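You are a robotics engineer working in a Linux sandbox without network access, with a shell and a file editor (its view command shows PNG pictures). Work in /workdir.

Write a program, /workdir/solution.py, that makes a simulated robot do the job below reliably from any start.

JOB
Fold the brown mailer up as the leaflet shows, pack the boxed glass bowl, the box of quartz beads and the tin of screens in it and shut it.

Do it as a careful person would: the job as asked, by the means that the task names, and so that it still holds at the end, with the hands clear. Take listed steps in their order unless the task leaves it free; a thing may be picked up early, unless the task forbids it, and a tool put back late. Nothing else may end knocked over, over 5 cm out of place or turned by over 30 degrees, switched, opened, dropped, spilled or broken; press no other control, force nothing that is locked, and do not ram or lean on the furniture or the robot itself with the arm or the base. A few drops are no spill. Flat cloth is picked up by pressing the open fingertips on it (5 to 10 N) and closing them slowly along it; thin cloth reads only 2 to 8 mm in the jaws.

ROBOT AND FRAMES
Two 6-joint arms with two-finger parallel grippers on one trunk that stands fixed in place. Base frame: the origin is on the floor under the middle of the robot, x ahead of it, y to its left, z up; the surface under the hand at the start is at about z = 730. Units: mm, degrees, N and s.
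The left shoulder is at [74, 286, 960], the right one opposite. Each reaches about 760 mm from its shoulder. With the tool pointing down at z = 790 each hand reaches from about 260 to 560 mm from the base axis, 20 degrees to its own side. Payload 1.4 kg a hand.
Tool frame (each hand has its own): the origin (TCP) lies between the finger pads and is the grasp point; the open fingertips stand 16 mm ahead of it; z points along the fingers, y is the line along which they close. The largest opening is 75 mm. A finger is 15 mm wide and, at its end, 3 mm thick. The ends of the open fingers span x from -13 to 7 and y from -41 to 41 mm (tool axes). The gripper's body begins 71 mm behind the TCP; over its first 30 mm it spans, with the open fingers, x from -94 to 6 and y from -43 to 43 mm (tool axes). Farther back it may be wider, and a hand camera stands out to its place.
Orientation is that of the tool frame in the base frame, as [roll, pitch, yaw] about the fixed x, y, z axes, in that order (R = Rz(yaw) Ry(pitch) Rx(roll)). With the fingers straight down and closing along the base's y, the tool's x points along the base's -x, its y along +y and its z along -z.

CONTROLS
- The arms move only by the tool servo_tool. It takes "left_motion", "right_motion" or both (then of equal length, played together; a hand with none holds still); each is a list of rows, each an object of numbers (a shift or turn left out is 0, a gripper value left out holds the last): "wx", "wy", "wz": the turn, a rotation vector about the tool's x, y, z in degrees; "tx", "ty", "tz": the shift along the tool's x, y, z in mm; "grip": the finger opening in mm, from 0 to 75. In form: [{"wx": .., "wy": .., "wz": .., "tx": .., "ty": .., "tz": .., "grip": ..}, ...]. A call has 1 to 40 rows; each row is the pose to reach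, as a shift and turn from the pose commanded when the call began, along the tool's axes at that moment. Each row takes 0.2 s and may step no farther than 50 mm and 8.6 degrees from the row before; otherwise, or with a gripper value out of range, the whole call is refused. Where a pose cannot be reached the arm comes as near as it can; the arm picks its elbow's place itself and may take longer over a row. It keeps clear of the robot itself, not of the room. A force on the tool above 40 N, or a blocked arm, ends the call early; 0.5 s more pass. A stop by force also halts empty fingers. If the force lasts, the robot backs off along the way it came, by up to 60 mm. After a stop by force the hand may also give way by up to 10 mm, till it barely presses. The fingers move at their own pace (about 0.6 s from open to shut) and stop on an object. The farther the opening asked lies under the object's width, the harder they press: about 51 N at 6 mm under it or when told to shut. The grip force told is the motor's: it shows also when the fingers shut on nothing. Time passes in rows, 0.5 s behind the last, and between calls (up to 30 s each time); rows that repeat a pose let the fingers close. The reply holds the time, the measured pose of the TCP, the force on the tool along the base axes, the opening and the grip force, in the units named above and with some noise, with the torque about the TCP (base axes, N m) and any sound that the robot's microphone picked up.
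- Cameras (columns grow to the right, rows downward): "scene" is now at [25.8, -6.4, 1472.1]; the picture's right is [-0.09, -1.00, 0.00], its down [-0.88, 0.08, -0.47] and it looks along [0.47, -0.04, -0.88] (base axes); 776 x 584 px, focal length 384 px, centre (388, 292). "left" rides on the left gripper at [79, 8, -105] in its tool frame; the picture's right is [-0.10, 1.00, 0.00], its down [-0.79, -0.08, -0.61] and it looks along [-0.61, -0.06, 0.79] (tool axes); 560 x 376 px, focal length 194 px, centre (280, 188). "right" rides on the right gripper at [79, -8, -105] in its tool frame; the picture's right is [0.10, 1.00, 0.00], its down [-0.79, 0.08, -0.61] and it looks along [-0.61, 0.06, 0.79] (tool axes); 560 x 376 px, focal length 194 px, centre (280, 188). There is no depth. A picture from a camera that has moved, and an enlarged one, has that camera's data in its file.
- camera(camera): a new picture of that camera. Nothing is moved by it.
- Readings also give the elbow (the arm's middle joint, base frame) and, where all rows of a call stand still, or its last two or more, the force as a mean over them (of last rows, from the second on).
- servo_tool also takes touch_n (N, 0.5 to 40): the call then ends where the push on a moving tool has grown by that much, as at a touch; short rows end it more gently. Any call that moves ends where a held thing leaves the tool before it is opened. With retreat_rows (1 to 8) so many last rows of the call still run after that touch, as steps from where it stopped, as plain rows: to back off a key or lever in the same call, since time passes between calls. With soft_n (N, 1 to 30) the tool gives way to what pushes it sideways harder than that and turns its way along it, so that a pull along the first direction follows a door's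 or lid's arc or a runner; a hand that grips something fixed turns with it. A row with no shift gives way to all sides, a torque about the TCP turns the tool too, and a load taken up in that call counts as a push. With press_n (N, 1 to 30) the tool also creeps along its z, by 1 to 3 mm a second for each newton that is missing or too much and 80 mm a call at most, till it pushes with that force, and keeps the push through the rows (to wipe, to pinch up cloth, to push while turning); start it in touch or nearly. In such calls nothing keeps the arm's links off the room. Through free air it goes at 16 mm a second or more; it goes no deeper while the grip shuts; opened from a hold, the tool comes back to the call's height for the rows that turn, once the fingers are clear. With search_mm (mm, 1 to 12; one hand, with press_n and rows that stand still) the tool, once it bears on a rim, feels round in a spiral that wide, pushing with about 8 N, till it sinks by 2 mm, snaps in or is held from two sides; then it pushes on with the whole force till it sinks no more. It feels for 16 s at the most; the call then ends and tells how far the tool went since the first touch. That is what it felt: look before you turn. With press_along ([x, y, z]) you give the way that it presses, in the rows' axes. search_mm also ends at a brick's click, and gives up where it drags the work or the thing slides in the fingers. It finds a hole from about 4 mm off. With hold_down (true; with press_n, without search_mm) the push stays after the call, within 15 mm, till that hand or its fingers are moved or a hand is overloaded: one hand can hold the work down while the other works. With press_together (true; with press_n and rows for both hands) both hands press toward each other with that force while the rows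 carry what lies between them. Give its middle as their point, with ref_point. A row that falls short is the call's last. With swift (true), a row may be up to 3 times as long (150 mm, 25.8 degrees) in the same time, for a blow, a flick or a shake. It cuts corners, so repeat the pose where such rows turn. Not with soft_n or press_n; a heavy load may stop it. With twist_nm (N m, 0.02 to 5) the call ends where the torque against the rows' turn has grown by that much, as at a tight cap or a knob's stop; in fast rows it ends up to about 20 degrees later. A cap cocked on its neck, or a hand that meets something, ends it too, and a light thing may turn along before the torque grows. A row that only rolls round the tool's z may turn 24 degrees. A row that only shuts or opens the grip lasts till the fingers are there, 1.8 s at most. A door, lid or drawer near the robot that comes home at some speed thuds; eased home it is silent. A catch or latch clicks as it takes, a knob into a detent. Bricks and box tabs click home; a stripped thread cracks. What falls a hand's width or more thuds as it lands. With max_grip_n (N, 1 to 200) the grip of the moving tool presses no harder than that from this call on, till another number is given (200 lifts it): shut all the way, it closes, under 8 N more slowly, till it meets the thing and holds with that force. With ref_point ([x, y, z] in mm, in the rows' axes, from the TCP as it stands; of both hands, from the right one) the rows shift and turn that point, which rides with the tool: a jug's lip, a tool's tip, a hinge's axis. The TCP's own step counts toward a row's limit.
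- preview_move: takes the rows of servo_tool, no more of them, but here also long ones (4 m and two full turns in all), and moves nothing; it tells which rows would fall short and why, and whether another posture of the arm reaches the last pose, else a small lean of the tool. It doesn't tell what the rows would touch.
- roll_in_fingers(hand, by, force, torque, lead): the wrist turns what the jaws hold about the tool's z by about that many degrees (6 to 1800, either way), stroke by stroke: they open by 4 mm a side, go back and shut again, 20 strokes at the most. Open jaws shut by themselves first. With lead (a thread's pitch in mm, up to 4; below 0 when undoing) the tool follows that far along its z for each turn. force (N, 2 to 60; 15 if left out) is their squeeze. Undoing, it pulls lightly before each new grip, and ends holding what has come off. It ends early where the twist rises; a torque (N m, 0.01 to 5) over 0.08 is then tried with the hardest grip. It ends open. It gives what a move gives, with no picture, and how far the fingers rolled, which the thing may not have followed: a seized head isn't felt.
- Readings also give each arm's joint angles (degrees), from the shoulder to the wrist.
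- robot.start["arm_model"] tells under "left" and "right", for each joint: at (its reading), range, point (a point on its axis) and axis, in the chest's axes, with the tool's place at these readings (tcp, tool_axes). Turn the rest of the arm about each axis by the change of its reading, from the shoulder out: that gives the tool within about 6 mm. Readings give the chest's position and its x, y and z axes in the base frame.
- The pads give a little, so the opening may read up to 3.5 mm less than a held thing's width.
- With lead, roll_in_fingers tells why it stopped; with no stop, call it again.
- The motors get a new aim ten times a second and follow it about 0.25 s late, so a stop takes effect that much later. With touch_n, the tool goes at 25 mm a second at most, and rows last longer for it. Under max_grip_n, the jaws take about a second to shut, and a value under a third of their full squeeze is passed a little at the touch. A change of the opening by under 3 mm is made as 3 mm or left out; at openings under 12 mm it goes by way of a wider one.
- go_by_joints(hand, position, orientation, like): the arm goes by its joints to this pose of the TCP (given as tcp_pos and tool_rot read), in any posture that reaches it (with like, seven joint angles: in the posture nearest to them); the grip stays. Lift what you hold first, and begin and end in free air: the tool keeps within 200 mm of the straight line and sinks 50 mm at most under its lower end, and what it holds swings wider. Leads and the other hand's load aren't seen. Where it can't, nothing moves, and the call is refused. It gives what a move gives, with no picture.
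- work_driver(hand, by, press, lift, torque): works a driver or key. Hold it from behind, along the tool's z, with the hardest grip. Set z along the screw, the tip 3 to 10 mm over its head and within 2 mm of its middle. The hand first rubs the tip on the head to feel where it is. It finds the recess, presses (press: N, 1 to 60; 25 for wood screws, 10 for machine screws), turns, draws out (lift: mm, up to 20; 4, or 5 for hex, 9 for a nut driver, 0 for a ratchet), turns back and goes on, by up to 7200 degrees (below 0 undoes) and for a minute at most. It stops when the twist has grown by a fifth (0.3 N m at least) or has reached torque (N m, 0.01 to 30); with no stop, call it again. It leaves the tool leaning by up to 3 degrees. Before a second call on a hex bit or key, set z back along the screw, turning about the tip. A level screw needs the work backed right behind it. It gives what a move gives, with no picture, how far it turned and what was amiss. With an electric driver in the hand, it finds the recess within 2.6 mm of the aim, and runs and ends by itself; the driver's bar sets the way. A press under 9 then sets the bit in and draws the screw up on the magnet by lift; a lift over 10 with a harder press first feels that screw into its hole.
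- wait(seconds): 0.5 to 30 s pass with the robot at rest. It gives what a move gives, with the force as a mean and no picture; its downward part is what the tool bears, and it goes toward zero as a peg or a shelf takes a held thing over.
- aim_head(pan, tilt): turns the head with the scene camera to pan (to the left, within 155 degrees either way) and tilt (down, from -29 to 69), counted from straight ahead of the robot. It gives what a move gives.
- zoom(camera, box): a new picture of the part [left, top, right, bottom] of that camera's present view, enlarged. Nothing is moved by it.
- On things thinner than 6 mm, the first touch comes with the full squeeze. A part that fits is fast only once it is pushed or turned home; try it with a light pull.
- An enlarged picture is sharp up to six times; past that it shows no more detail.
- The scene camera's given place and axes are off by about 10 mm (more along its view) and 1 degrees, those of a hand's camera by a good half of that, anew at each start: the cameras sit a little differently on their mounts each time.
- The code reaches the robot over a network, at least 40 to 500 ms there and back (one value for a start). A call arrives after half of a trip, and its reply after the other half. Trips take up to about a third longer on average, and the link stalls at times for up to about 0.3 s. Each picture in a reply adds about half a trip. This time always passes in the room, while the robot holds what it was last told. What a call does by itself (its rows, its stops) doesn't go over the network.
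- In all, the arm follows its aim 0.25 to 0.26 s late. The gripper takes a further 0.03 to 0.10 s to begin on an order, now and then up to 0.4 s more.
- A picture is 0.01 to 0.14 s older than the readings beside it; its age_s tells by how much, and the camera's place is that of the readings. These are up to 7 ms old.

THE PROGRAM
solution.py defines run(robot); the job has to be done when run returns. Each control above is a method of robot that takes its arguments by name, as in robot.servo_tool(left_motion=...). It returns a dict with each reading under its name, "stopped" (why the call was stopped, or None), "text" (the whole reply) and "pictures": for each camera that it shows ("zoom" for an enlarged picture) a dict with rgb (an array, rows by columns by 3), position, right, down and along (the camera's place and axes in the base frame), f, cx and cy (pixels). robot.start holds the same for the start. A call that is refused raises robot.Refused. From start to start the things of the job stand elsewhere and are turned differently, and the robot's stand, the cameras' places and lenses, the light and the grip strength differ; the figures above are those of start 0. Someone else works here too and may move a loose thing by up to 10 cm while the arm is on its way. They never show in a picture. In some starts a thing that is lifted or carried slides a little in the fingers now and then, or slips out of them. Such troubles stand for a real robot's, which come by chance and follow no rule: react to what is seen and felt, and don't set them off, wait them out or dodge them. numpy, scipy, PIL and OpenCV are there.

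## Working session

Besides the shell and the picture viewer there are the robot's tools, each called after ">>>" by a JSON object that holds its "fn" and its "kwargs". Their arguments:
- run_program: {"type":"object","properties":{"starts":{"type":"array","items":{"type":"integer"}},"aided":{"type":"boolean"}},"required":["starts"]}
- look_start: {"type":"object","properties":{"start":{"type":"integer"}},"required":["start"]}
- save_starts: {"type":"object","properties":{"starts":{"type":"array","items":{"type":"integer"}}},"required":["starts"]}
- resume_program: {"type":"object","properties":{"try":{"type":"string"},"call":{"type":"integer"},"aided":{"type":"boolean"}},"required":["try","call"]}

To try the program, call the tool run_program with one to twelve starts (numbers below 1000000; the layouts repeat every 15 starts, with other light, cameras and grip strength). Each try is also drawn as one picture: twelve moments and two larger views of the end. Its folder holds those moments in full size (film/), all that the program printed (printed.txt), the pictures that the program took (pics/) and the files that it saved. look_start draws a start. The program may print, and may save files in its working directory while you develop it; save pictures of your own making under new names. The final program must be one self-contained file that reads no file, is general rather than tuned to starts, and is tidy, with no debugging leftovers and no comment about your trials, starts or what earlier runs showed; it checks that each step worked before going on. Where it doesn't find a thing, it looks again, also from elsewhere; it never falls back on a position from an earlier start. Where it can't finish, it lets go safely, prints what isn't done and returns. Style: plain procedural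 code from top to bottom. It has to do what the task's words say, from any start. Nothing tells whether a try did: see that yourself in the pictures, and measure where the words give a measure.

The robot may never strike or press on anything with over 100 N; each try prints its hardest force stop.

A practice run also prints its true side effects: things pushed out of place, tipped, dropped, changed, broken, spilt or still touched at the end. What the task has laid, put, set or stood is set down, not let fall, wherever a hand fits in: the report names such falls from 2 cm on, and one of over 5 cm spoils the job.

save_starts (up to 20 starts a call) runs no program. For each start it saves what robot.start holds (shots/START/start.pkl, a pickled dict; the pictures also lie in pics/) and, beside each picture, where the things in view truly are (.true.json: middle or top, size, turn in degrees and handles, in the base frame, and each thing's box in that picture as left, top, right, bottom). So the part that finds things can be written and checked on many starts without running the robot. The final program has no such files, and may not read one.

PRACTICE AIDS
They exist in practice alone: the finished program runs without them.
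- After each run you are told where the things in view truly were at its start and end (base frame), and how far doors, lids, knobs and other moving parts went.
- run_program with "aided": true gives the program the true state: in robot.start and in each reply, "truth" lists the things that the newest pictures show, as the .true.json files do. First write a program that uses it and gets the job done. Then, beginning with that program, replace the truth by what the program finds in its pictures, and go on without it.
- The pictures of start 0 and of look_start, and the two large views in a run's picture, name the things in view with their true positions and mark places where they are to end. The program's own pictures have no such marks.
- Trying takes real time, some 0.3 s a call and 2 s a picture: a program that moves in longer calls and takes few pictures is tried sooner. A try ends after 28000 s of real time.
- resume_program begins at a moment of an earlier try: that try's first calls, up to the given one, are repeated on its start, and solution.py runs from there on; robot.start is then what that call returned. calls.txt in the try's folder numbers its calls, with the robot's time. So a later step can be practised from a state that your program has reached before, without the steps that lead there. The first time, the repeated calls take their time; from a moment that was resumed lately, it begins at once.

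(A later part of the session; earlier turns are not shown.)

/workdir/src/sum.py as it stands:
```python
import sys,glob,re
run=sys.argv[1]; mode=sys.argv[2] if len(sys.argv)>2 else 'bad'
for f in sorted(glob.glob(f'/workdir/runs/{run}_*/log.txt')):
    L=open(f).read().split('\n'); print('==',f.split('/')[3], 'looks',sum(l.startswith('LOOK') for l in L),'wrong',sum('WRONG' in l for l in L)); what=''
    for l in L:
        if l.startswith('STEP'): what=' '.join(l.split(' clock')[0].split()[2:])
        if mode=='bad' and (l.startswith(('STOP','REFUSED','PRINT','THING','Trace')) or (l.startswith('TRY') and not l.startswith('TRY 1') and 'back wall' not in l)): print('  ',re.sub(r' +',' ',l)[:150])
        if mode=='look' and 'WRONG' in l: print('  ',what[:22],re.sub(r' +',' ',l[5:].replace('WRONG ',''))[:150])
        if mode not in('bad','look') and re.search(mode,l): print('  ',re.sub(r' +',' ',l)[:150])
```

```bash
cd /workdir; ls; ls runs | tail -20; wc -l src/*.py
```

```text
__pycache__
dev
pics
runs
shots
solution.py
src
start0
083_start27
083_start29
084_start15
085_start15
086_start15
087_start15
088_start15
089_start17
090_start30
090_start31
090_start32
090_start33
090_start34
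090_start35
090_start36
090_start39
090_start40
090_start41
090_start43
090_start44
   118 src/10_base.py
   110 src/20_mailer.py
   123 src/30_arm.py
   246 src/40_motion.py
   186 src/50_survey.py
   133 src/55_calib.py
   221 src/60_look.py
   661 src/70_steps.py
   150 src/80_run.py
   125 src/90_dev.py
     1 src/95_exp.py
    88 src/dry.py
     8 src/lib.py
     9 src/lk.py
    11 src/lkall.py
     9 src/sum.py
  2199 total
```

```bash
cd /workdir; python3 src/sum.py 090 bad 2>&1 | cut -c1-220 | head -80
```

```text
== 090_start30 looks 23 wrong 4
   THING MOVED 56 57 boxed glass bowl [ 322. -175. 742. 13. 0.] [ 293. -121. 742. 33. 0.] hover_over:1626<pick_up:1639<get_ready:1865
   TRY 2 raise the front wall
   TRY 3 raise the front wall
   PRINT 476 The mailer is folded, packed and shut.
== 090_start31 looks 25 wrong 2
   TRY 2 move the mailer
   THING MOVED 131 362 mailer leaflet [ 580. -273. 863. -88. 0.] [ 593. -266. 863. -91. 0.] hover_over:1626<pick_up:1639<pack:1700
   PRINT 482 The mailer is folded, packed and shut.
== 090_start32 looks 23 wrong 3
   THING MOVED 358 359 tin of screens [ 393. -262. 739. 102. 0.] [ 396. -261. 739. 102. 0.] pick_up:1646<pack:1700<pack_items:1916
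   THING MOVED 395 396 box of quartz beads [ 499. -293. 739. 0. 0.] [ 499. -289. 739. 0. 0.] pick_up:1646<pack:1700<pack_items:1916
   PRINT 475 The mailer is folded, packed and shut.
== 090_start33 looks 26 wrong 3
   TRY 2 slide the blank within reach
   TRY 3 slide the blank within reach
   PRINT 503 The mailer is folded, packed and shut.
== 090_start34 looks 26 wrong 3
   THING MOVED 75 76 boxed glass bowl [525. -83. 742. 131. 0.] [ 499. -138. 742. 125. 0.] hover_over:1626<pick_up:1639<get_ready:1865
   TRY 2 slide the blank within reach
   TRY 3 slide the blank within reach
   TRY 2 raise the front wall
   PRINT 515 The mailer is folded, packed and shut.
== 090_start35 looks 21 wrong 2
   THING MOVED 338 339 boxed glass bowl [ 311. -266. 742. 35. 0.] [ 375. -296. 742. 33. 0.] hover_over:1626<pick_up:1639<pack:1700
   PRINT 448 The mailer is folded, packed and shut.
== 090_start36 looks 21 wrong 2
   PRINT 441 The mailer is folded, packed and shut.
== 090_start39 looks 24 wrong 4
   TRY 2 raise the front wall
   TRY 3 raise the front wall
   PRINT 487 The mailer is folded, packed and shut.
== 090_start40 looks 21 wrong 2
   PRINT 450 The mailer is folded, packed and shut.
== 090_start41 looks 22 wrong 3
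   PRINT 467 The mailer is folded, packed and shut.
== 090_start43 looks 21 wrong 2
   PRINT 449 The mailer is folded, packed and shut.
== 090_start44 looks 20 wrong 2
   PRINT 438 The mailer is folded, packed and shut.
```

```bash
cd /workdir; cat src/10_base.py src/20_mailer.py src/30_arm.py
```

```text
"""Folds the brown mailer, packs the three things in it and shuts it.

Units are mm, degrees, N and s. Hand poses are given in the box frame: its origin lies on the table under
the middle of the mailer's floor, X points to the lid, Y to the left and Z up.
"""
import functools
import itertools
from collections import namedtuple
from types import SimpleNamespace

import cv2
import numpy as np
from scipy.ndimage import map_coordinates
from scipy.optimize import least_squares
from scipy.sparse.csgraph import dijkstra
from scipy.spatial import cKDTree
from scipy.spatial.distance import cdist
from scipy.spatial.transform import Rotation

HANDS = ('left', 'right')
SIDE = {'left': 1, 'right': -1}
OTHER = {'left': 'right', 'right': 'left'}
TABLE = 730.0

S = SimpleNamespace()  # what the robot knows at the moment; filled by begin()


class Trouble(Exception):
    """A step went otherwise than planned."""


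# ---------------------------------------------------------------------------------------------- geometry

def vec(*values):
    return np.array(values, float)


def unit(v):
    return np.asarray(v, float) / np.linalg.norm(v)


def sind(angle):
    return np.sin(np.radians(angle))


def cosd(angle):
    return np.cos(np.radians(angle))


def cross(a, b):
    return vec(a[1] * b[2] - a[2] * b[1], a[2] * b[0] - a[0] * b[2], a[0] * b[1] - a[1] * b[0])


def heading(angle):
    return vec(cosd(angle), sind(angle), 0)


def wrap(angle, period=360):
    return (angle + period / 2) % period - period / 2


def ramp(t, *pairs):
    """Piecewise linear function of t through the points t0, value0, t1, value1, ..."""
    return np.interp(t, pairs[0::2], pairs[1::2])


def rotation(vector):
    return cv2.Rodrigues(np.radians(np.asarray(vector, float)))[0]


def rotation_vector(R):
    return Rotation.from_matrix(R).as_rotvec(degrees=True)


def axes_from(z, x):
    z = unit(z)
    x = unit(x - z * (x @ z))
    return np.array([x, cross(z, x), z]).T


def rigid(R=np.eye(3), shift=(0, 0, 0)):
    T = np.eye(4)
    T[:3, :3], T[:3, 3] = R, shift
    return T


def inverse(T):
    return rigid(T[:3, :3].T, -T[:3, :3].T @ T[:3, 3])


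def put(T, points):
    return np.asarray(points, float) @ T[:3, :3].T + T[:3, 3]


def turn_about(point, vector):
    R = rotation(vector)
    return rigid(R, point - R @ point)


def nudge(change, about=(0, 0, 0)):
    """The motion given by three shifts and three turns about a point."""
    return rigid(shift=change[:3]) @ turn_about(vec(*about), change[3:6])


def on_table(x, y, yaw):
    return rigid(rotation((0, 0, yaw)), (x, y, TABLE))


def place_of(T):
    return vec(T[0, 3], T[1, 3], np.degrees(np.arctan2(T[1, 0], T[0, 0])))


def depth_in(polygon, points):
    """How far each point lies inside a polygon; negative outside."""
    polygon = np.float32(polygon)
    return np.array([cv2.pointPolygonTest(polygon, (float(p[0]), float(p[1])), True) for p in points])


# ---------------------------------------------------------------------------------------------- the mailer

CARD = 3.0
Panel = namedtuple('Panel', 'parent hinge outward outline')
Item = namedtuple('Item', 'length width height label berth')
ITEMS = {'tin of screens': Item(44, 44, 17, (32, 31), 0),
         'boxed glass bowl': Item(62, 38, 24, (54, 28), -48),
         'box of quartz beads': Item(50, 36, 18, (44, 27), 48)}


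def make_panels():
    """The flat blank. Each panel hangs on its parent by a crease; its angle is 0 when flat and 90 when folded."""
    def whole(half):
        return half + [(x, -y) for x, y in half[::-1]]

    panels = {
        'floor': Panel(None, None, None, whole([(-61.5, 98), (61.5, 98)])),
        'front': Panel('floor', (-61.5, 0), (-1, 0),
                       whole([(-113.5, 0), (-116.6, 7.4), (-124.3, 10.9), (-124.3, 95), (-61.5, 95)])),
        'back': Panel('floor', (61.5, 0), (1, 0), whole([(61.5, 95), (124.5, 95)])),
        'lid': Panel('back', (124.5, 0), (1, 0), whole([(124.5, 87.4), (244, 87.4)])),
        'tuck': Panel('lid', (244, 0), (1, 0),
                      whole([(244, 82.5), (280.2, 82), (289, 80.6), (295.1, 76.2), (300, 69), (301.9, 60.4)]))}
    ear = [(122, 95), (120.3, 127), (106.5, 152), (68.5, 152), (64.8, 148.2), (64.8, 95)]
    wing = [(127, 87.4), (130.4, 100.6), (139.7, 113.5), (157.1, 128.5), (178.2, 140.8), (218.3, 140.8), (236.7, 87.4)]
    for side, s in SIDE.items():
        for name, parent, outline in (
                ('front ear', 'front', [(-x, y) for x, y in ear]),
                ('back ear', 'back', ear),
                ('outer', 'floor', [(-62.7, 98), (-62.7, 161.5), (62.7, 161.5), (62.7, 98)]),
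                ('top', side + ' outer', [(-58.8, 161.5), (-58.5, 168.3), (58.5, 168.3), (58.8, 161.5)]),
                ('inner', side + ' top', [(-58.5, 168.3), (-55.6, 228.5), (55.6, 228.5), (58.5, 168.3)]),
                ('wing', 'lid', wing)):
            panels[f'{side} {name}'] = Panel(parent, (0, s * outline[0][1]), (0, s), [(x, s * y) for x, y in outline])
    return panels


PANELS = make_panels()
SLOTS = [[(a * 19.7, b * 89.4), (a * 19.7, b * 94), (a * 44.8, b * 94), (a * 44.8, b * 89.4)]
         for a in (1, -1) for b in (1, -1)]


def fold(angles):
    """For each panel, the motion that takes it from the flat blank to its place at these crease angles."""
    frames = {'floor': np.eye(4)}
    for name, (parent, hinge, outward, _) in PANELS.items():
        if parent:
            turn = vec(outward[1], -outward[0], 0) * angles.get(name, 0)
            frames[name] = frames[parent] @ turn_about(vec(*hinge, CARD / 2), turn)
    return frames


def on_panel(name, angles, point, off=0):
    """Where a point of the flat blank gets to, `off` away from the panel's outer face."""
    return put(fold(angles)[name], (*point, -off))


def border(polygon, step):
    """Points along a polygon and the outward normals there."""
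    points, normals = [], []
    for a, b in zip(np.array(polygon, float), np.roll(polygon, -1, axis=0)):
        if np.linalg.norm(b - a) < 5:
            continue
        normal = unit((b[1] - a[1], a[0] - b[0]))
        normal *= -np.sign(depth_in(polygon, [(a + b) / 2 + normal * .3])[0])
        count = max(1, int(np.linalg.norm(b - a) / step))
        points += [a + (b - a) * (i + .5) / count for i in range(count)]
        normals += [normal] * count
    return np.array(points), np.array(normals)


def depth_in_blank(points):
    return np.max([depth_in(panel.outline, points) for panel in PANELS.values()], axis=0)


def blank_outline():
    """The flat blank's edges against the mat: points on its upper face, and normals."""
    points, normals = map(np.vstack, zip(*[border(panel.outline, 4) for panel in PANELS.values()]))
    free = (depth_in_blank(points + normals * .6) < 0) & (depth_in_blank(points + normals * 4.2) < 0)
    for slot in SLOTS:
        p, n = border(slot, 4)
        points, normals, free = np.r_[points, p], np.r_[normals, -n], np.r_[free, np.ones(len(p), bool)]
    return np.insert(points[free], 2, CARD, axis=1), np.insert(normals[free], 2, 0, axis=1)


def dots_in(polygon, step=5):
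    low, high = np.min(polygon, axis=0), np.max(polygon, axis=0)
    grid = np.mgrid[low[0]:high[0]:step, low[1]:high[1]:step].reshape(2, -1).T
    return np.r_[grid[depth_in(polygon, grid) > 1], border(polygon, step)[0]]


OUTLINE, OUTLINE_NORMALS = blank_outline()
PANEL_DOTS = {name: np.insert(dots_in(panel.outline), 2, CARD / 2, axis=1) for name, panel in PANELS.items()}


def mailer_dots(box, angles):
    return np.vstack([put(box @ T, PANEL_DOTS[name]) for name, T in fold(angles).items()])


def item_outline(name):
    item = ITEMS[name]
    if item.length == item.width:
        return np.array([heading(a)[:2] * item.length / 2 for a in range(0, 360, 15)])
    return np.array([(1, 1), (-1, 1), (-1, -1), (1, -1)]) * (item.length / 2, item.width / 2)


def item_dots(name, place):
    return put(on_table(*place), np.insert(dots_in(item_outline(name), 8), 2, ITEMS[name].height, axis=1))


# ---------------------------------------------------------------------------------------------- the arms

UP = vec(0, 0, 1)
TIP = vec(0, 0, 16)
ARM_BASE = {'left': vec(60, 300, 960), 'right': vec(60, -300, 960)}
UPPER_ARM, FOREARM, FOREARM_BEND = 264, np.hypot(245, 60), np.degrees(np.arctan2(60, 245))
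JOINT_LOW, JOINT_HIGH = vec(-140, -88, 26, -88, -88, -118), vec(140, 118, 175, 88, 88, 118)
UNREAD_GIVE = vec(0, .03, .06, .36, 1.15, 0)  # degrees per N m that the joint readings miss
GIVE = np.degrees(1 / vec(270, 300, 300, 18, 14.4, 10.8)) + UNREAD_GIVE
Arm = namedtuple('Arm', 'tool axes pivots')


def joints_of(hand, T):
    """The six joint angles that put the tool at T; the elbow angle drops under its limit where T is too far."""
    x, z = T[:3, 0], T[:3, 2]
    wrist = T[:3, 3] - 166.3 * z - 44 * x - ARM_BASE[hand]
    swing = np.degrees(np.arctan2(wrist[1], wrist[0]))
    out, across = heading(swing), heading(swing + 90)
    link = unit(z - across * (z @ across))
    rise = cross(link, across)
    span = wrist - 74 * link - 20 * out
    distance = np.linalg.norm(span)
    bend = np.arccos(np.clip((distance ** 2 - UPPER_ARM ** 2 - FOREARM ** 2) / (2 * UPPER_ARM * FOREARM), -1, 1))
    shoulder = np.degrees(np.arctan2(span @ out, span[2])
                          - np.arctan2(FOREARM * np.sin(bend), UPPER_ARM + FOREARM * np.cos(bend)))
    elbow = np.degrees(bend) + FOREARM_BEND - max(0, distance - UPPER_ARM - FOREARM) / 2
    pitch = wrap(np.degrees(np.arctan2(link @ out, link[2])) - shoulder - max(elbow, FOREARM_BEND))
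    return vec(swing, shoulder, elbow, pitch, np.degrees(np.arcsin(z @ across)),
               np.degrees(np.arctan2(-x @ cross(z, rise), -x @ rise)))


def arm_at(hand, q):
    """The tool's pose and the joints' axes at these joint angles."""
    out, across = heading(q[0]), heading(q[0] + 90)
    upper, fore, link = (sind(a) * out + cosd(a) * UP for a in (q[1], q[1] + q[2] - FOREARM_BEND, sum(q[1:4])))
    shoulder = ARM_BASE[hand] + 20 * out
    elbow = shoulder + UPPER_ARM * upper
    knuckle = elbow + FOREARM * fore
    wrist = knuckle + 74 * link
    rise = cross(link, across)
    z = cosd(q[4]) * link + sind(q[4]) * across
    x = -cosd(q[5]) * rise - sind(q[5]) * cross(z, rise)
    return Arm(rigid(np.array([x, cross(z, x), z]).T, wrist + 166.3 * z + 44 * x),
               np.array([UP, across, across, across, rise, z]),
               np.array([ARM_BASE[hand], shoulder, elbow, knuckle, wrist, wrist]))


def joint_room(q):
    return np.minimum(q - JOINT_LOW, JOINT_HIGH - q).min()


def torques(arm, point, force):
    return (np.cross(point - arm.pivots, force) * arm.axes).sum(axis=1) / 1000


def sag(arm):
    """How far the wrist's joints hang beyond their readings under the hand's weight."""
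    return UNREAD_GIVE * (torques(arm, put(arm.tool, (-36, 0, -96)), -6.87 * UP)
                          + torques(arm, arm.pivots[4], -3.92 * UP) * (1, 1, 1, 1, 0, 0)
                          + torques(arm, arm.pivots[3:5].mean(axis=0), -4.61 * UP) * (1, 1, 1, 1, 0, 0)
                          + torques(arm, arm.pivots[2:4].mean(axis=0), -9.61 * UP) * (1, 1, 1, 0, 0, 0)
                          + torques(arm, arm.pivots[1:3].mean(axis=0), -14.4 * UP) * (1, 1, 0, 0, 0, 0))


def true_arm(hand, q):
    """Where the arm truly is when its joints read q. S.error holds joint, base and camera mount offsets."""
    error = S.error[hand]
    arm = arm_at(hand, q + error[:6] + sag(arm_at(hand, q)))
    base = nudge(error[6:12], ARM_BASE[hand])
    return Arm(base @ arm.tool, arm.axes, put(base, arm.pivots))


def read_joints(hand):
    R = Rotation.from_euler('xyz', S.reply[hand + '_tool_rot'], degrees=True).as_matrix()
    return joints_of(hand, rigid(R, S.reply[hand + '_tcp_pos']))


def jaws(hand):
    return S.reply[hand + '_width']


@functools.lru_cache(None)
def hand_balls(hand, width):
    """Balls (x, y, z, radius) that fill the fingers, the gripper's body and the camera, in the tool frame."""
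    balls = []
    for z in (14, 10, 6, 1, -4, -10, -17, -25, -33, -42, -52, -62):
        thick = ramp(z, -60, 27, -12, 7, 16, 2.6)
        r = min(thick / 2, 7)
        heel = ramp(z, -55, -94, -40, -55, 16, -6)
        for x in np.linspace(heel + r, 7 - r, int((7 - heel) / max(r * 1.6, 4)) + 2):
            balls += [(x, s * (width / 2 + y), z, r) for s in (1, -1) for y in {r, thick - r}]
    balls += [(x, y, -79, 9) for x in np.linspace(-86, -2, 7) for y in np.linspace(-35, 35, 6)]
    balls += [(-44, 0, z, 31) for z in (-110, -130, -150)] + [(-88, 0, -93, 9)]
    balls += [(x, 0, -122, 6) for x in range(-10, 80, 10)]
    balls += [(83 + x, 8 * SIDE[hand] + y, -115, 14) for x in (-7, 7) for y in (-9, 9)]
    return np.array(balls)


def arm_balls(hand, arm, width):
    """Balls that fill the hand, wrist and forearm, in the base frame."""
    balls = hand_balls(hand, round(width))
    elbow, knuckle, wrist = arm.pivots[2:5]
    link, rise = unit(wrist - knuckle), arm.axes[4]
    return np.r_[np.c_[put(arm.tool, balls[:, :3]), balls[:, 3]],
                 [(*(knuckle + link * (102 * t - 27) + rise * (10 + 61 * t)), 32) for t in np.linspace(0, 1, 5)],
                 [(*(knuckle + 52 * link), 41)],
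                 [(*p, 30) for p in np.linspace(knuckle, elbow, 9)]]


def upper_arm_balls(arm):
    base, shoulder, elbow = arm.pivots[:3]
    return np.array([(*p, 45) for p in np.linspace(shoulder, elbow, 7)] + [(*(base - 40 * UP), 55)])


def present_balls(hand):
    arm = true_arm(hand, read_joints(hand))
    return np.r_[arm_balls(hand, arm, jaws(hand)), upper_arm_balls(arm)]


def gap_between(balls, others):
    return (cdist(balls[:, :3], others[:, :3]) - balls[:, 3:] - others[:, 3]).min()
```

```bash
cd /workdir; cat src/40_motion.py src/80_run.py
```

```text
# ---------------------------------------------------------------------------------------------- moving

Pose = namedtuple('Pose', 'frame width tip force')  # `tip` is the point of the tool that pushes with `force`
LEVERS = vec(8, 8, 6, 4, 3.5, 2)  # about how many mm a degree of each joint moves the hand


def call(name, **arguments):
    try:
        reply = getattr(S.robot, name)(**arguments)
    except S.robot.Refused as refusal:
        raise Trouble(f'{name} was refused: {refusal}')
    if 'left_tcp_pos' in reply:
        S.reply = reply
    return reply


def wait(seconds):
    call('wait', seconds=seconds)


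def take_reading_as_aim(hand):
    S.aim[hand] = arm_at(hand, read_joints(hand)).tool
    S.aim_exact[hand] = False


def renew_aim(hand):
    """Rows count from the pose last commanded; after a stop only an absolute move makes that known again."""
    T = S.aim[hand]
    call('go_by_joints', hand=hand, position=T[:3, 3].tolist(),
         orientation=Rotation.from_matrix(T[:3, :3]).as_euler('xyz', degrees=True).tolist())
    S.aim_exact[hand] = True


def between(a, b, share):
    turn = rotation_vector(a[:3, :3].T @ b[:3, :3])
    return rigid(a[:3, :3] @ rotation(turn * share), a[:3, 3] + (b[:3, 3] - a[:3, 3]) * share)


def row_for(hand, T, width):
    change = inverse(S.aim[hand]) @ T
    values = [*change[:3, 3], *rotation_vector(change[:3, :3]), width]
    return dict(zip(('tx', 'ty', 'tz', 'wx', 'wy', 'wz', 'grip'), map(float, values)))


def play(paths, step=30, **options):
    """Takes one or both tools through their (commanded frame, opening) pairs, in rows of at most `step` mm."""
    rows, last = [], dict(S.aim)
    for stops in zip(*paths.values()):
        changes = [inverse(last[hand]) @ T for hand, (T, _) in zip(paths, stops)]
        count = int(max(max(np.linalg.norm(change[:3, 3]) / step, np.linalg.norm(rotation_vector(change[:3, :3])) / 8.2)
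                        for change in changes)) + 1
        rows += [{hand: (between(last[hand], T, (i + 1) / count), width) for hand, (T, width) in zip(paths, stops)}
                 for i in range(count)]
        last.update({hand: T for hand, (T, _) in zip(paths, stops)})
    for first in range(0, len(rows), 40):
        batch = rows[first:first + 40]
        motions = {hand + '_motion': [row_for(hand, *row[hand]) for row in batch] for hand in paths}
        reply = call('servo_tool', **motions, **options)
        S.aim.update({hand: batch[-1][hand][0] for hand in paths})
        if reply['stopped'] and 'held thing' not in reply['stopped']:
            for hand in HANDS:
                take_reading_as_aim(hand)
            raise Trouble(f'the arm was stopped: {reply["stopped"]}')
        if reply['stopped'] or any('hand out of reach' in key for key in reply):
            for hand in paths:
                take_reading_as_aim(hand)
            return


def lean(towards, tilt, camera):
    """Tool axes of a hand that leans by `tilt` towards a heading, with its camera at another heading."""
    R = rotation(heading(towards + 90) * tilt)
    return axes_from(-R[:, 2], R @ heading(camera))


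def pose(R, point, width=0, force=None, tip=TIP):
    return Pose(rigid(R, vec(*point) - R @ tip), width, tip, force)


def shifted(p, shift, width=None):
    return Pose(rigid(shift=shift) @ p.frame, p.width if width is None else width, p.tip, None)


def drawn_back(p, distance):
    return shifted(p, -distance * p.frame[:3, 2])


def astride(panel, point, towards, flip, width, force=None, off=0):
    """The jaws on both faces of a panel, their tips at a point of it, the hand in its plane towards a heading."""
    R = panel[:3, :3] @ axes_from(-heading(towards), flip * heading(towards + 90))
    return pose(R, put(panel, (*point, CARD / 2 + off)), width, force)


def ideal_joints(hand, p, box):
    """The joint readings at which the hand truly has this pose and pushes with its force."""
    error = S.error[hand]
    true = joints_of(hand, inverse(nudge(error[6:12], ARM_BASE[hand])) @ box @ p.frame)
    q = true - error[:6] - sag(arm_at(hand, true - error[:6] - sag(arm_at(hand, true))))
    if p.force is not None:
        arm = arm_at(hand, q)
        q = q + GIVE * torques(arm, put(arm.tool, p.tip), box[:3, :3] @ p.force)
    return q


def joints_for(hand, p, box=None):
    """Like ideal_joints, but within the joints' limits: the tip keeps its place, the hand leans otherwise."""
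    q = ideal_joints(hand, p, S.box if box is None else box)
    if joint_room(q) > 2:
        return q
    goal = arm_at(hand, q).tool if q[2] > FOREARM_BEND + 5 else (S.box if box is None else box) @ p.frame

    def miss(joints):
        T = arm_at(hand, joints).tool
        return np.r_[put(T, p.tip) - put(goal, p.tip), .3 * rotation_vector(T[:3, :3] @ goal[:3, :3].T)]

    low, high = JOINT_LOW + 2, JOINT_HIGH - 2
    return least_squares(miss, np.clip(q, low + .1, high - .1), bounds=(low, high), max_nfev=20).x


def command_for(hand, p, box=None):
    return arm_at(hand, joints_for(hand, p, box)).tool, p.width


def go(hand, *poses, step=30, **options):
    """Straight through these poses."""
    play({hand: [command_for(hand, p) for p in poses]}, step, **options)


def tool_now(hand):
    return inverse(S.box) @ true_arm(hand, read_joints(hand)).tool


def miss_of(hand, p):
    """How far the tip lies from where the pose would have it, in the box frame."""
    return put(tool_now(hand), p.tip) - put(p.frame, p.tip)


def leaflet_gap(points):
    """Distance from the leaflet, which leans back from its front edge."""
    x, y, z = put(inverse(S.leaflet.frame), points).T
    return np.max([(z * 193 - x * 265) / 328, -x, np.abs(y) - S.leaflet.width / 2, z - 265], axis=0)


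def obstacle_tree(without=None):
    items = [item_dots(name, place) for name, place in S.items.items() if name != without]
    return cKDTree(np.vstack([mailer_dots(S.box, S.angles)] + items))


def spare_room(hand, q, width, tree, others):
    """What is left of the safety distances to things, table, leaflet, trunk, other arm and own upper arm."""
    arm = true_arm(hand, q)
    balls = arm_balls(hand, arm, width)
    if S.carried and hand == 'right':
        balls = np.r_[[(*put(arm.tool, (0, y, 8)), 24) for y in (-14, 14)], balls]
    centres, radii = balls[:, :3], balls[:, 3]
    coarse = balls[(radii > 6) | (np.arange(len(balls)) % 4 == 0)]
    plate = np.hypot(np.maximum(centres[:, 0] - 150, 0), np.maximum(centres[:, 2] - 893, 0))
    mast = np.hypot(centres[:, 0], centres[:, 1]) - 60
    return np.minimum(40, [(tree.query(centres, distance_upper_bound=95)[0] - radii).min() - 16,
                           (centres[:, 2] - radii).min() - TABLE - 12,
                           (leaflet_gap(centres) - radii).min() - 22,
                           (np.minimum(plate, mast) - radii).min() - 16,
                           gap_between(coarse, others) - 22,
                           gap_between(coarse[coarse[:, 3] < 15], upper_arm_balls(arm)) - 18])


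def find_way(hand, start, goal, width):
    """Joint angles to pass on the shortest clear way, from a road map that grows until it has one."""
    tree, others = obstacle_tree(S.carried), present_balls(OTHER[hand])
    ends = [(q, spare_room(hand, q, width, tree, others)) for q in (start, goal)]

    def clear(q):
        allowed = np.minimum(0, np.min([room + .2 * np.linalg.norm((q - end) * LEVERS) for end, room in ends], axis=0))
        return joint_room(q) > 1 and (spare_room(hand, q, width, tree, others) > allowed - 2).all()

    @functools.lru_cache(None)
    def passable(i, j):
        count = int(np.linalg.norm((nodes[i] - nodes[j]) * LEVERS) / 14) + 2
        order = sorted(range(1, count), key=lambda k: -(k & -k))
        return all(clear(nodes[i] + (nodes[j] - nodes[i]) * k / count) for k in order)

    random = np.random.default_rng(len(S.angles))
    nodes, blocked = [start, goal], set()
    for spread in (0, 30, 50, 70, 90, 110, 130):
        for _ in range(24 if spread else 0):
            share = random.choice([0, 1, random.uniform()])
            T = arm_at(hand, start + (goal - start) * share + random.normal(size=6) * spread / 12).tool
            shift = random.normal(size=3) * spread * .6 + random.uniform() * spread * (UP - T[:3, 2]) * .8
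            q = joints_of(hand, rigid(shift=shift) @ T)
            if joint_room(q) > 4 and clear(q):
                nodes.append(q)
        lengths = cdist(np.array(nodes) * LEVERS, np.array(nodes) * LEVERS) + 60
        while True:
            for i, j in blocked:
                lengths[i, j] = lengths[j, i] = 0
            previous = dijkstra(lengths, indices=1, return_predecessors=True)[1]
            if previous[0] < 0:
                break
            way = [0]
            while way[-1] != 1:
                way.append(previous[way[-1]])
            bad = next((leg for leg in zip(way, way[1:]) if not passable(*sorted(leg))), None)
            if bad is None:
                return [nodes[i] for i in way]
            blocked.add(bad)
    raise Trouble(f'no clear way for the {hand} hand')


def swing(hand, way, width):
    """Along a way of joint angles, slowing down at each corner."""
    targets = []
    for a, b in zip(way, way[1:]):
        count = int(max(np.linalg.norm((b - a) * LEVERS) / 48, np.abs(b - a).max() / 7)) + 1
        shares = np.r_[np.arange(.5, count), count - .15, count] / count
        targets += [(arm_at(hand, a + (b - a) * share).tool, width) for share in shares]
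    play({hand: targets}, 48)


def travel(hand, p):
    """To a pose by a way that keeps clear of everything known."""
    start = np.clip(joints_of(hand, S.aim[hand]), JOINT_LOW + 1.5, JOINT_HIGH - 1.5)
    swing(hand, find_way(hand, start, joints_for(hand, p), max(p.width, jaws(hand) * bool(S.carried))), p.width)


def standby_pose(hand):
    s = SIDE[hand]
    return pose(lean(s * 90, 10, s * 120), (-30, s * 235, 160))


def stand_by(*hands):
    """Beside the mailer, where the hands hide nothing of it and their cameras see it from both sides."""
    for hand in hands or HANDS:
        travel(hand, standby_pose(hand))
        if not S.aim_exact[hand]:
            renew_aim(hand)


def parked(hand):
    """Far to the side and high up, out of the head camera's view."""
    return rigid(lean(0, 0, SIDE[hand] * 130), (250, SIDE[hand] * 520, 1000))


def park(hand):
    travel(hand, Pose(inverse(S.box) @ parked(hand), 0, TIP, None))


# ---------------------------------------------------------------------------------------------- the job

class Unfinished(Exception):
    """A step could not be done."""


def begin(robot):
    S.robot, S.reply = robot, robot.start
    S.aim, S.aim_exact = {}, {}
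    S.error = {hand: USUAL_ERROR for hand in HANDS}
    S.views = {hand: [] for hand in HANDS}
    S.start_view = {hand: hand_picture(hand, robot.start['pictures'][hand]) for hand in HANDS}
    S.angles = {name: 0 for name in PANELS if name != 'floor'}
    S.loose, S.items, S.carried = set(), {}, None
    for hand in HANDS:
        take_reading_as_aim(hand)


def let_go():
    """Sets down what is carried, opens the jaws and draws both hands back."""
    for hand in HANDS:
        try:
            here = Pose(tool_now(hand), 0, TIP, None)
            if S.carried and hand == 'right' and jaws(hand) > 10:
                here = shifted(here, (0, 0, 8 - put(here.frame, TIP)[2]))
                go(hand, here, step=8)
            if put(here.frame, TIP)[2] < 290 and np.linalg.norm(here.frame[:2, 3]) < 320 or S.carried:
                here = here._replace(width=min(75, jaws(hand) + 24 * (jaws(hand) > .8)))
                go(hand, here, here, here, shifted(drawn_back(here, 40), (0, 0, 15)), step=10, max_grip_n=200)
        except Trouble as trouble:
            print(f'While letting go: {trouble}')
    S.carried = None


def achieve(what, act, done, guesses=(), tries=3, hands=()):
    """Does a step and looks at the result, until `done` holds; after the last try `done` may be lenient."""
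    for left in reversed(range(tries)):
        try:
            act()
        except Trouble as trouble:
            print(f'While trying to {what}: {trouble}')
            let_go()
        try:
            stand_by()
            look(guesses, hands)
            if done(left == 0):
                return
        except Trouble as trouble:
            print(f'After trying to {what}: {trouble}')
    raise Unfinished(what)


def keep_at(wanted, poses=()):
    goal = working_place(wanted, poses)
    if not lies_at(goal, poses):
        achieve('move the mailer', lambda: move_mailer(goal), lambda last: last or lies_at(goal, poses), tries=2)


def get_ready():
    """Finds everything, learns the arms' errors, and makes room for the folding."""
    survey()
    view = table_view()
    S.items = {name: place for name in ITEMS if (place := item_in(view, name)) is not None}
    calibrate(6)
    for name in sorted(ITEMS, key=lambda name: -find_item(name)[1]):
        if in_the_way(S.items[name]):
            achieve(f'set the {name} aside', lambda: set_aside(name, pick_up(name)),
                    lambda last: not in_the_way(find_item(name)) or last)
    look()
    if prising_room(place_of(S.box)) < 0:
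        achieve('slide the blank within reach', slide_blank, lambda last: prising_room(place_of(S.box)) > -4 * last, tries=6)
    calibrate(5)


def fold_walls():
    S.loose.add('back')
    achieve('raise the back wall', raise_back_wall, lambda last: S.angles['back'] > 70,
            angles_between('back', 0, 90), tries=5)
    S.loose.add('front')
    achieve('crease the front wall', break_front_crease, lambda last: S.angles['front'] > 9,
            angles_between('front', 0, 40), tries=4)
    keep_at(FOLDING_PLACE)
    S.loose |= {'left front ear', 'right front ear'}
    achieve('raise the front wall', raise_front_wall, lambda last: S.angles['front'] > (72 if last else 81),
            angles_between('front', 0, 95))


def fold_all_ears():
    for hand in ('right', 'left'):
        ears = [f'{hand} front ear', f'{hand} back ear']
        keep_at(FOLDING_PLACE, [ear_push(hand, 'back', a, 15) for a in (0, 30, 60) if hand == 'right'])
        S.loose |= set(ears)
        achieve(f'fold the {hand} ears in', lambda: fold_ears(hand), lambda last: min(map(S.angles.get, ears)) > 66 - 8 * last,
                [guess for ear in ears for guess in angles_between(ear, -30, 110)], tries=4)


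def fold_side_walls():
    for hand in HANDS:
        name = f'{hand} outer'
        keep_at(FOLDING_PLACE)
        S.loose.add(name)
        achieve(f'crease the {hand} side wall', lambda: break_side_crease(hand), lambda last: S.angles[name] > 9,
                angles_between(name, 0, 30))
    for hand, act in (('right', close_right_side), ('left', close_left_side)):
        keep_at(FOLDING_PLACE)
        guesses = [side_angles(hand, outer, roll) for outer in (16, *range(40, 91, 10)) for roll in range(0, 181, 20)]
        achieve(f'lock the {hand} side wall', act, lambda last: roll_of(hand) > 160 and S.angles[f'{hand} outer'] > 82, guesses)
        S.angles.update({**side_angles(hand, 89.5, 180), f'{hand} front ear': 89.5, f'{hand} back ear': 89.5})
        S.loose = {name for name in S.loose if not name.startswith(hand)}
    S.angles.update(front=89, back=89)
    S.loose = set()


def pack_items():
    for name in 2 * list(ITEMS):
        if not packed(name):
            keep_at(PACKING_PLACE)
            achieve(f'pack the {name}', lambda: pack(name), lambda last: packed(name, last), tries=4)


def close_mailer():
    keep_at(PACKING_PLACE)
    for hand in HANDS:
        name = f'{hand} wing'
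        S.loose.add(name)
        achieve(f'fold the {hand} wing', lambda: fold_wing(hand), lambda last: S.angles[name] > (78 if last else 86),
                angles_between(name, 0, 110))
    S.loose |= {'tuck', 'lid'}
    achieve('fold the tuck flap', fold_tuck, lambda last: S.angles['tuck'] > 38, angles_between('tuck', 0, 70))
    guesses = [{'lid': lid, 'tuck': tuck} for lid in range(0, 91, 6) for tuck in (50, 70, 90)]
    achieve('shut the lid', shut_lid, lambda last: S.angles['lid'] > 85, guesses, hands=HANDS)


def run(robot):
    begin(robot)
    try:
        get_ready()
        fold_walls()
        fold_all_ears()
        fold_side_walls()
        pack_items()
        close_mailer()
        print('The mailer is folded, packed and shut.')
    except Unfinished as step:
        print(f'Not done: could not {step}, nor do what follows it.')
    except Trouble as trouble:
        print(f'Not done: {trouble}.')
        let_go()
```

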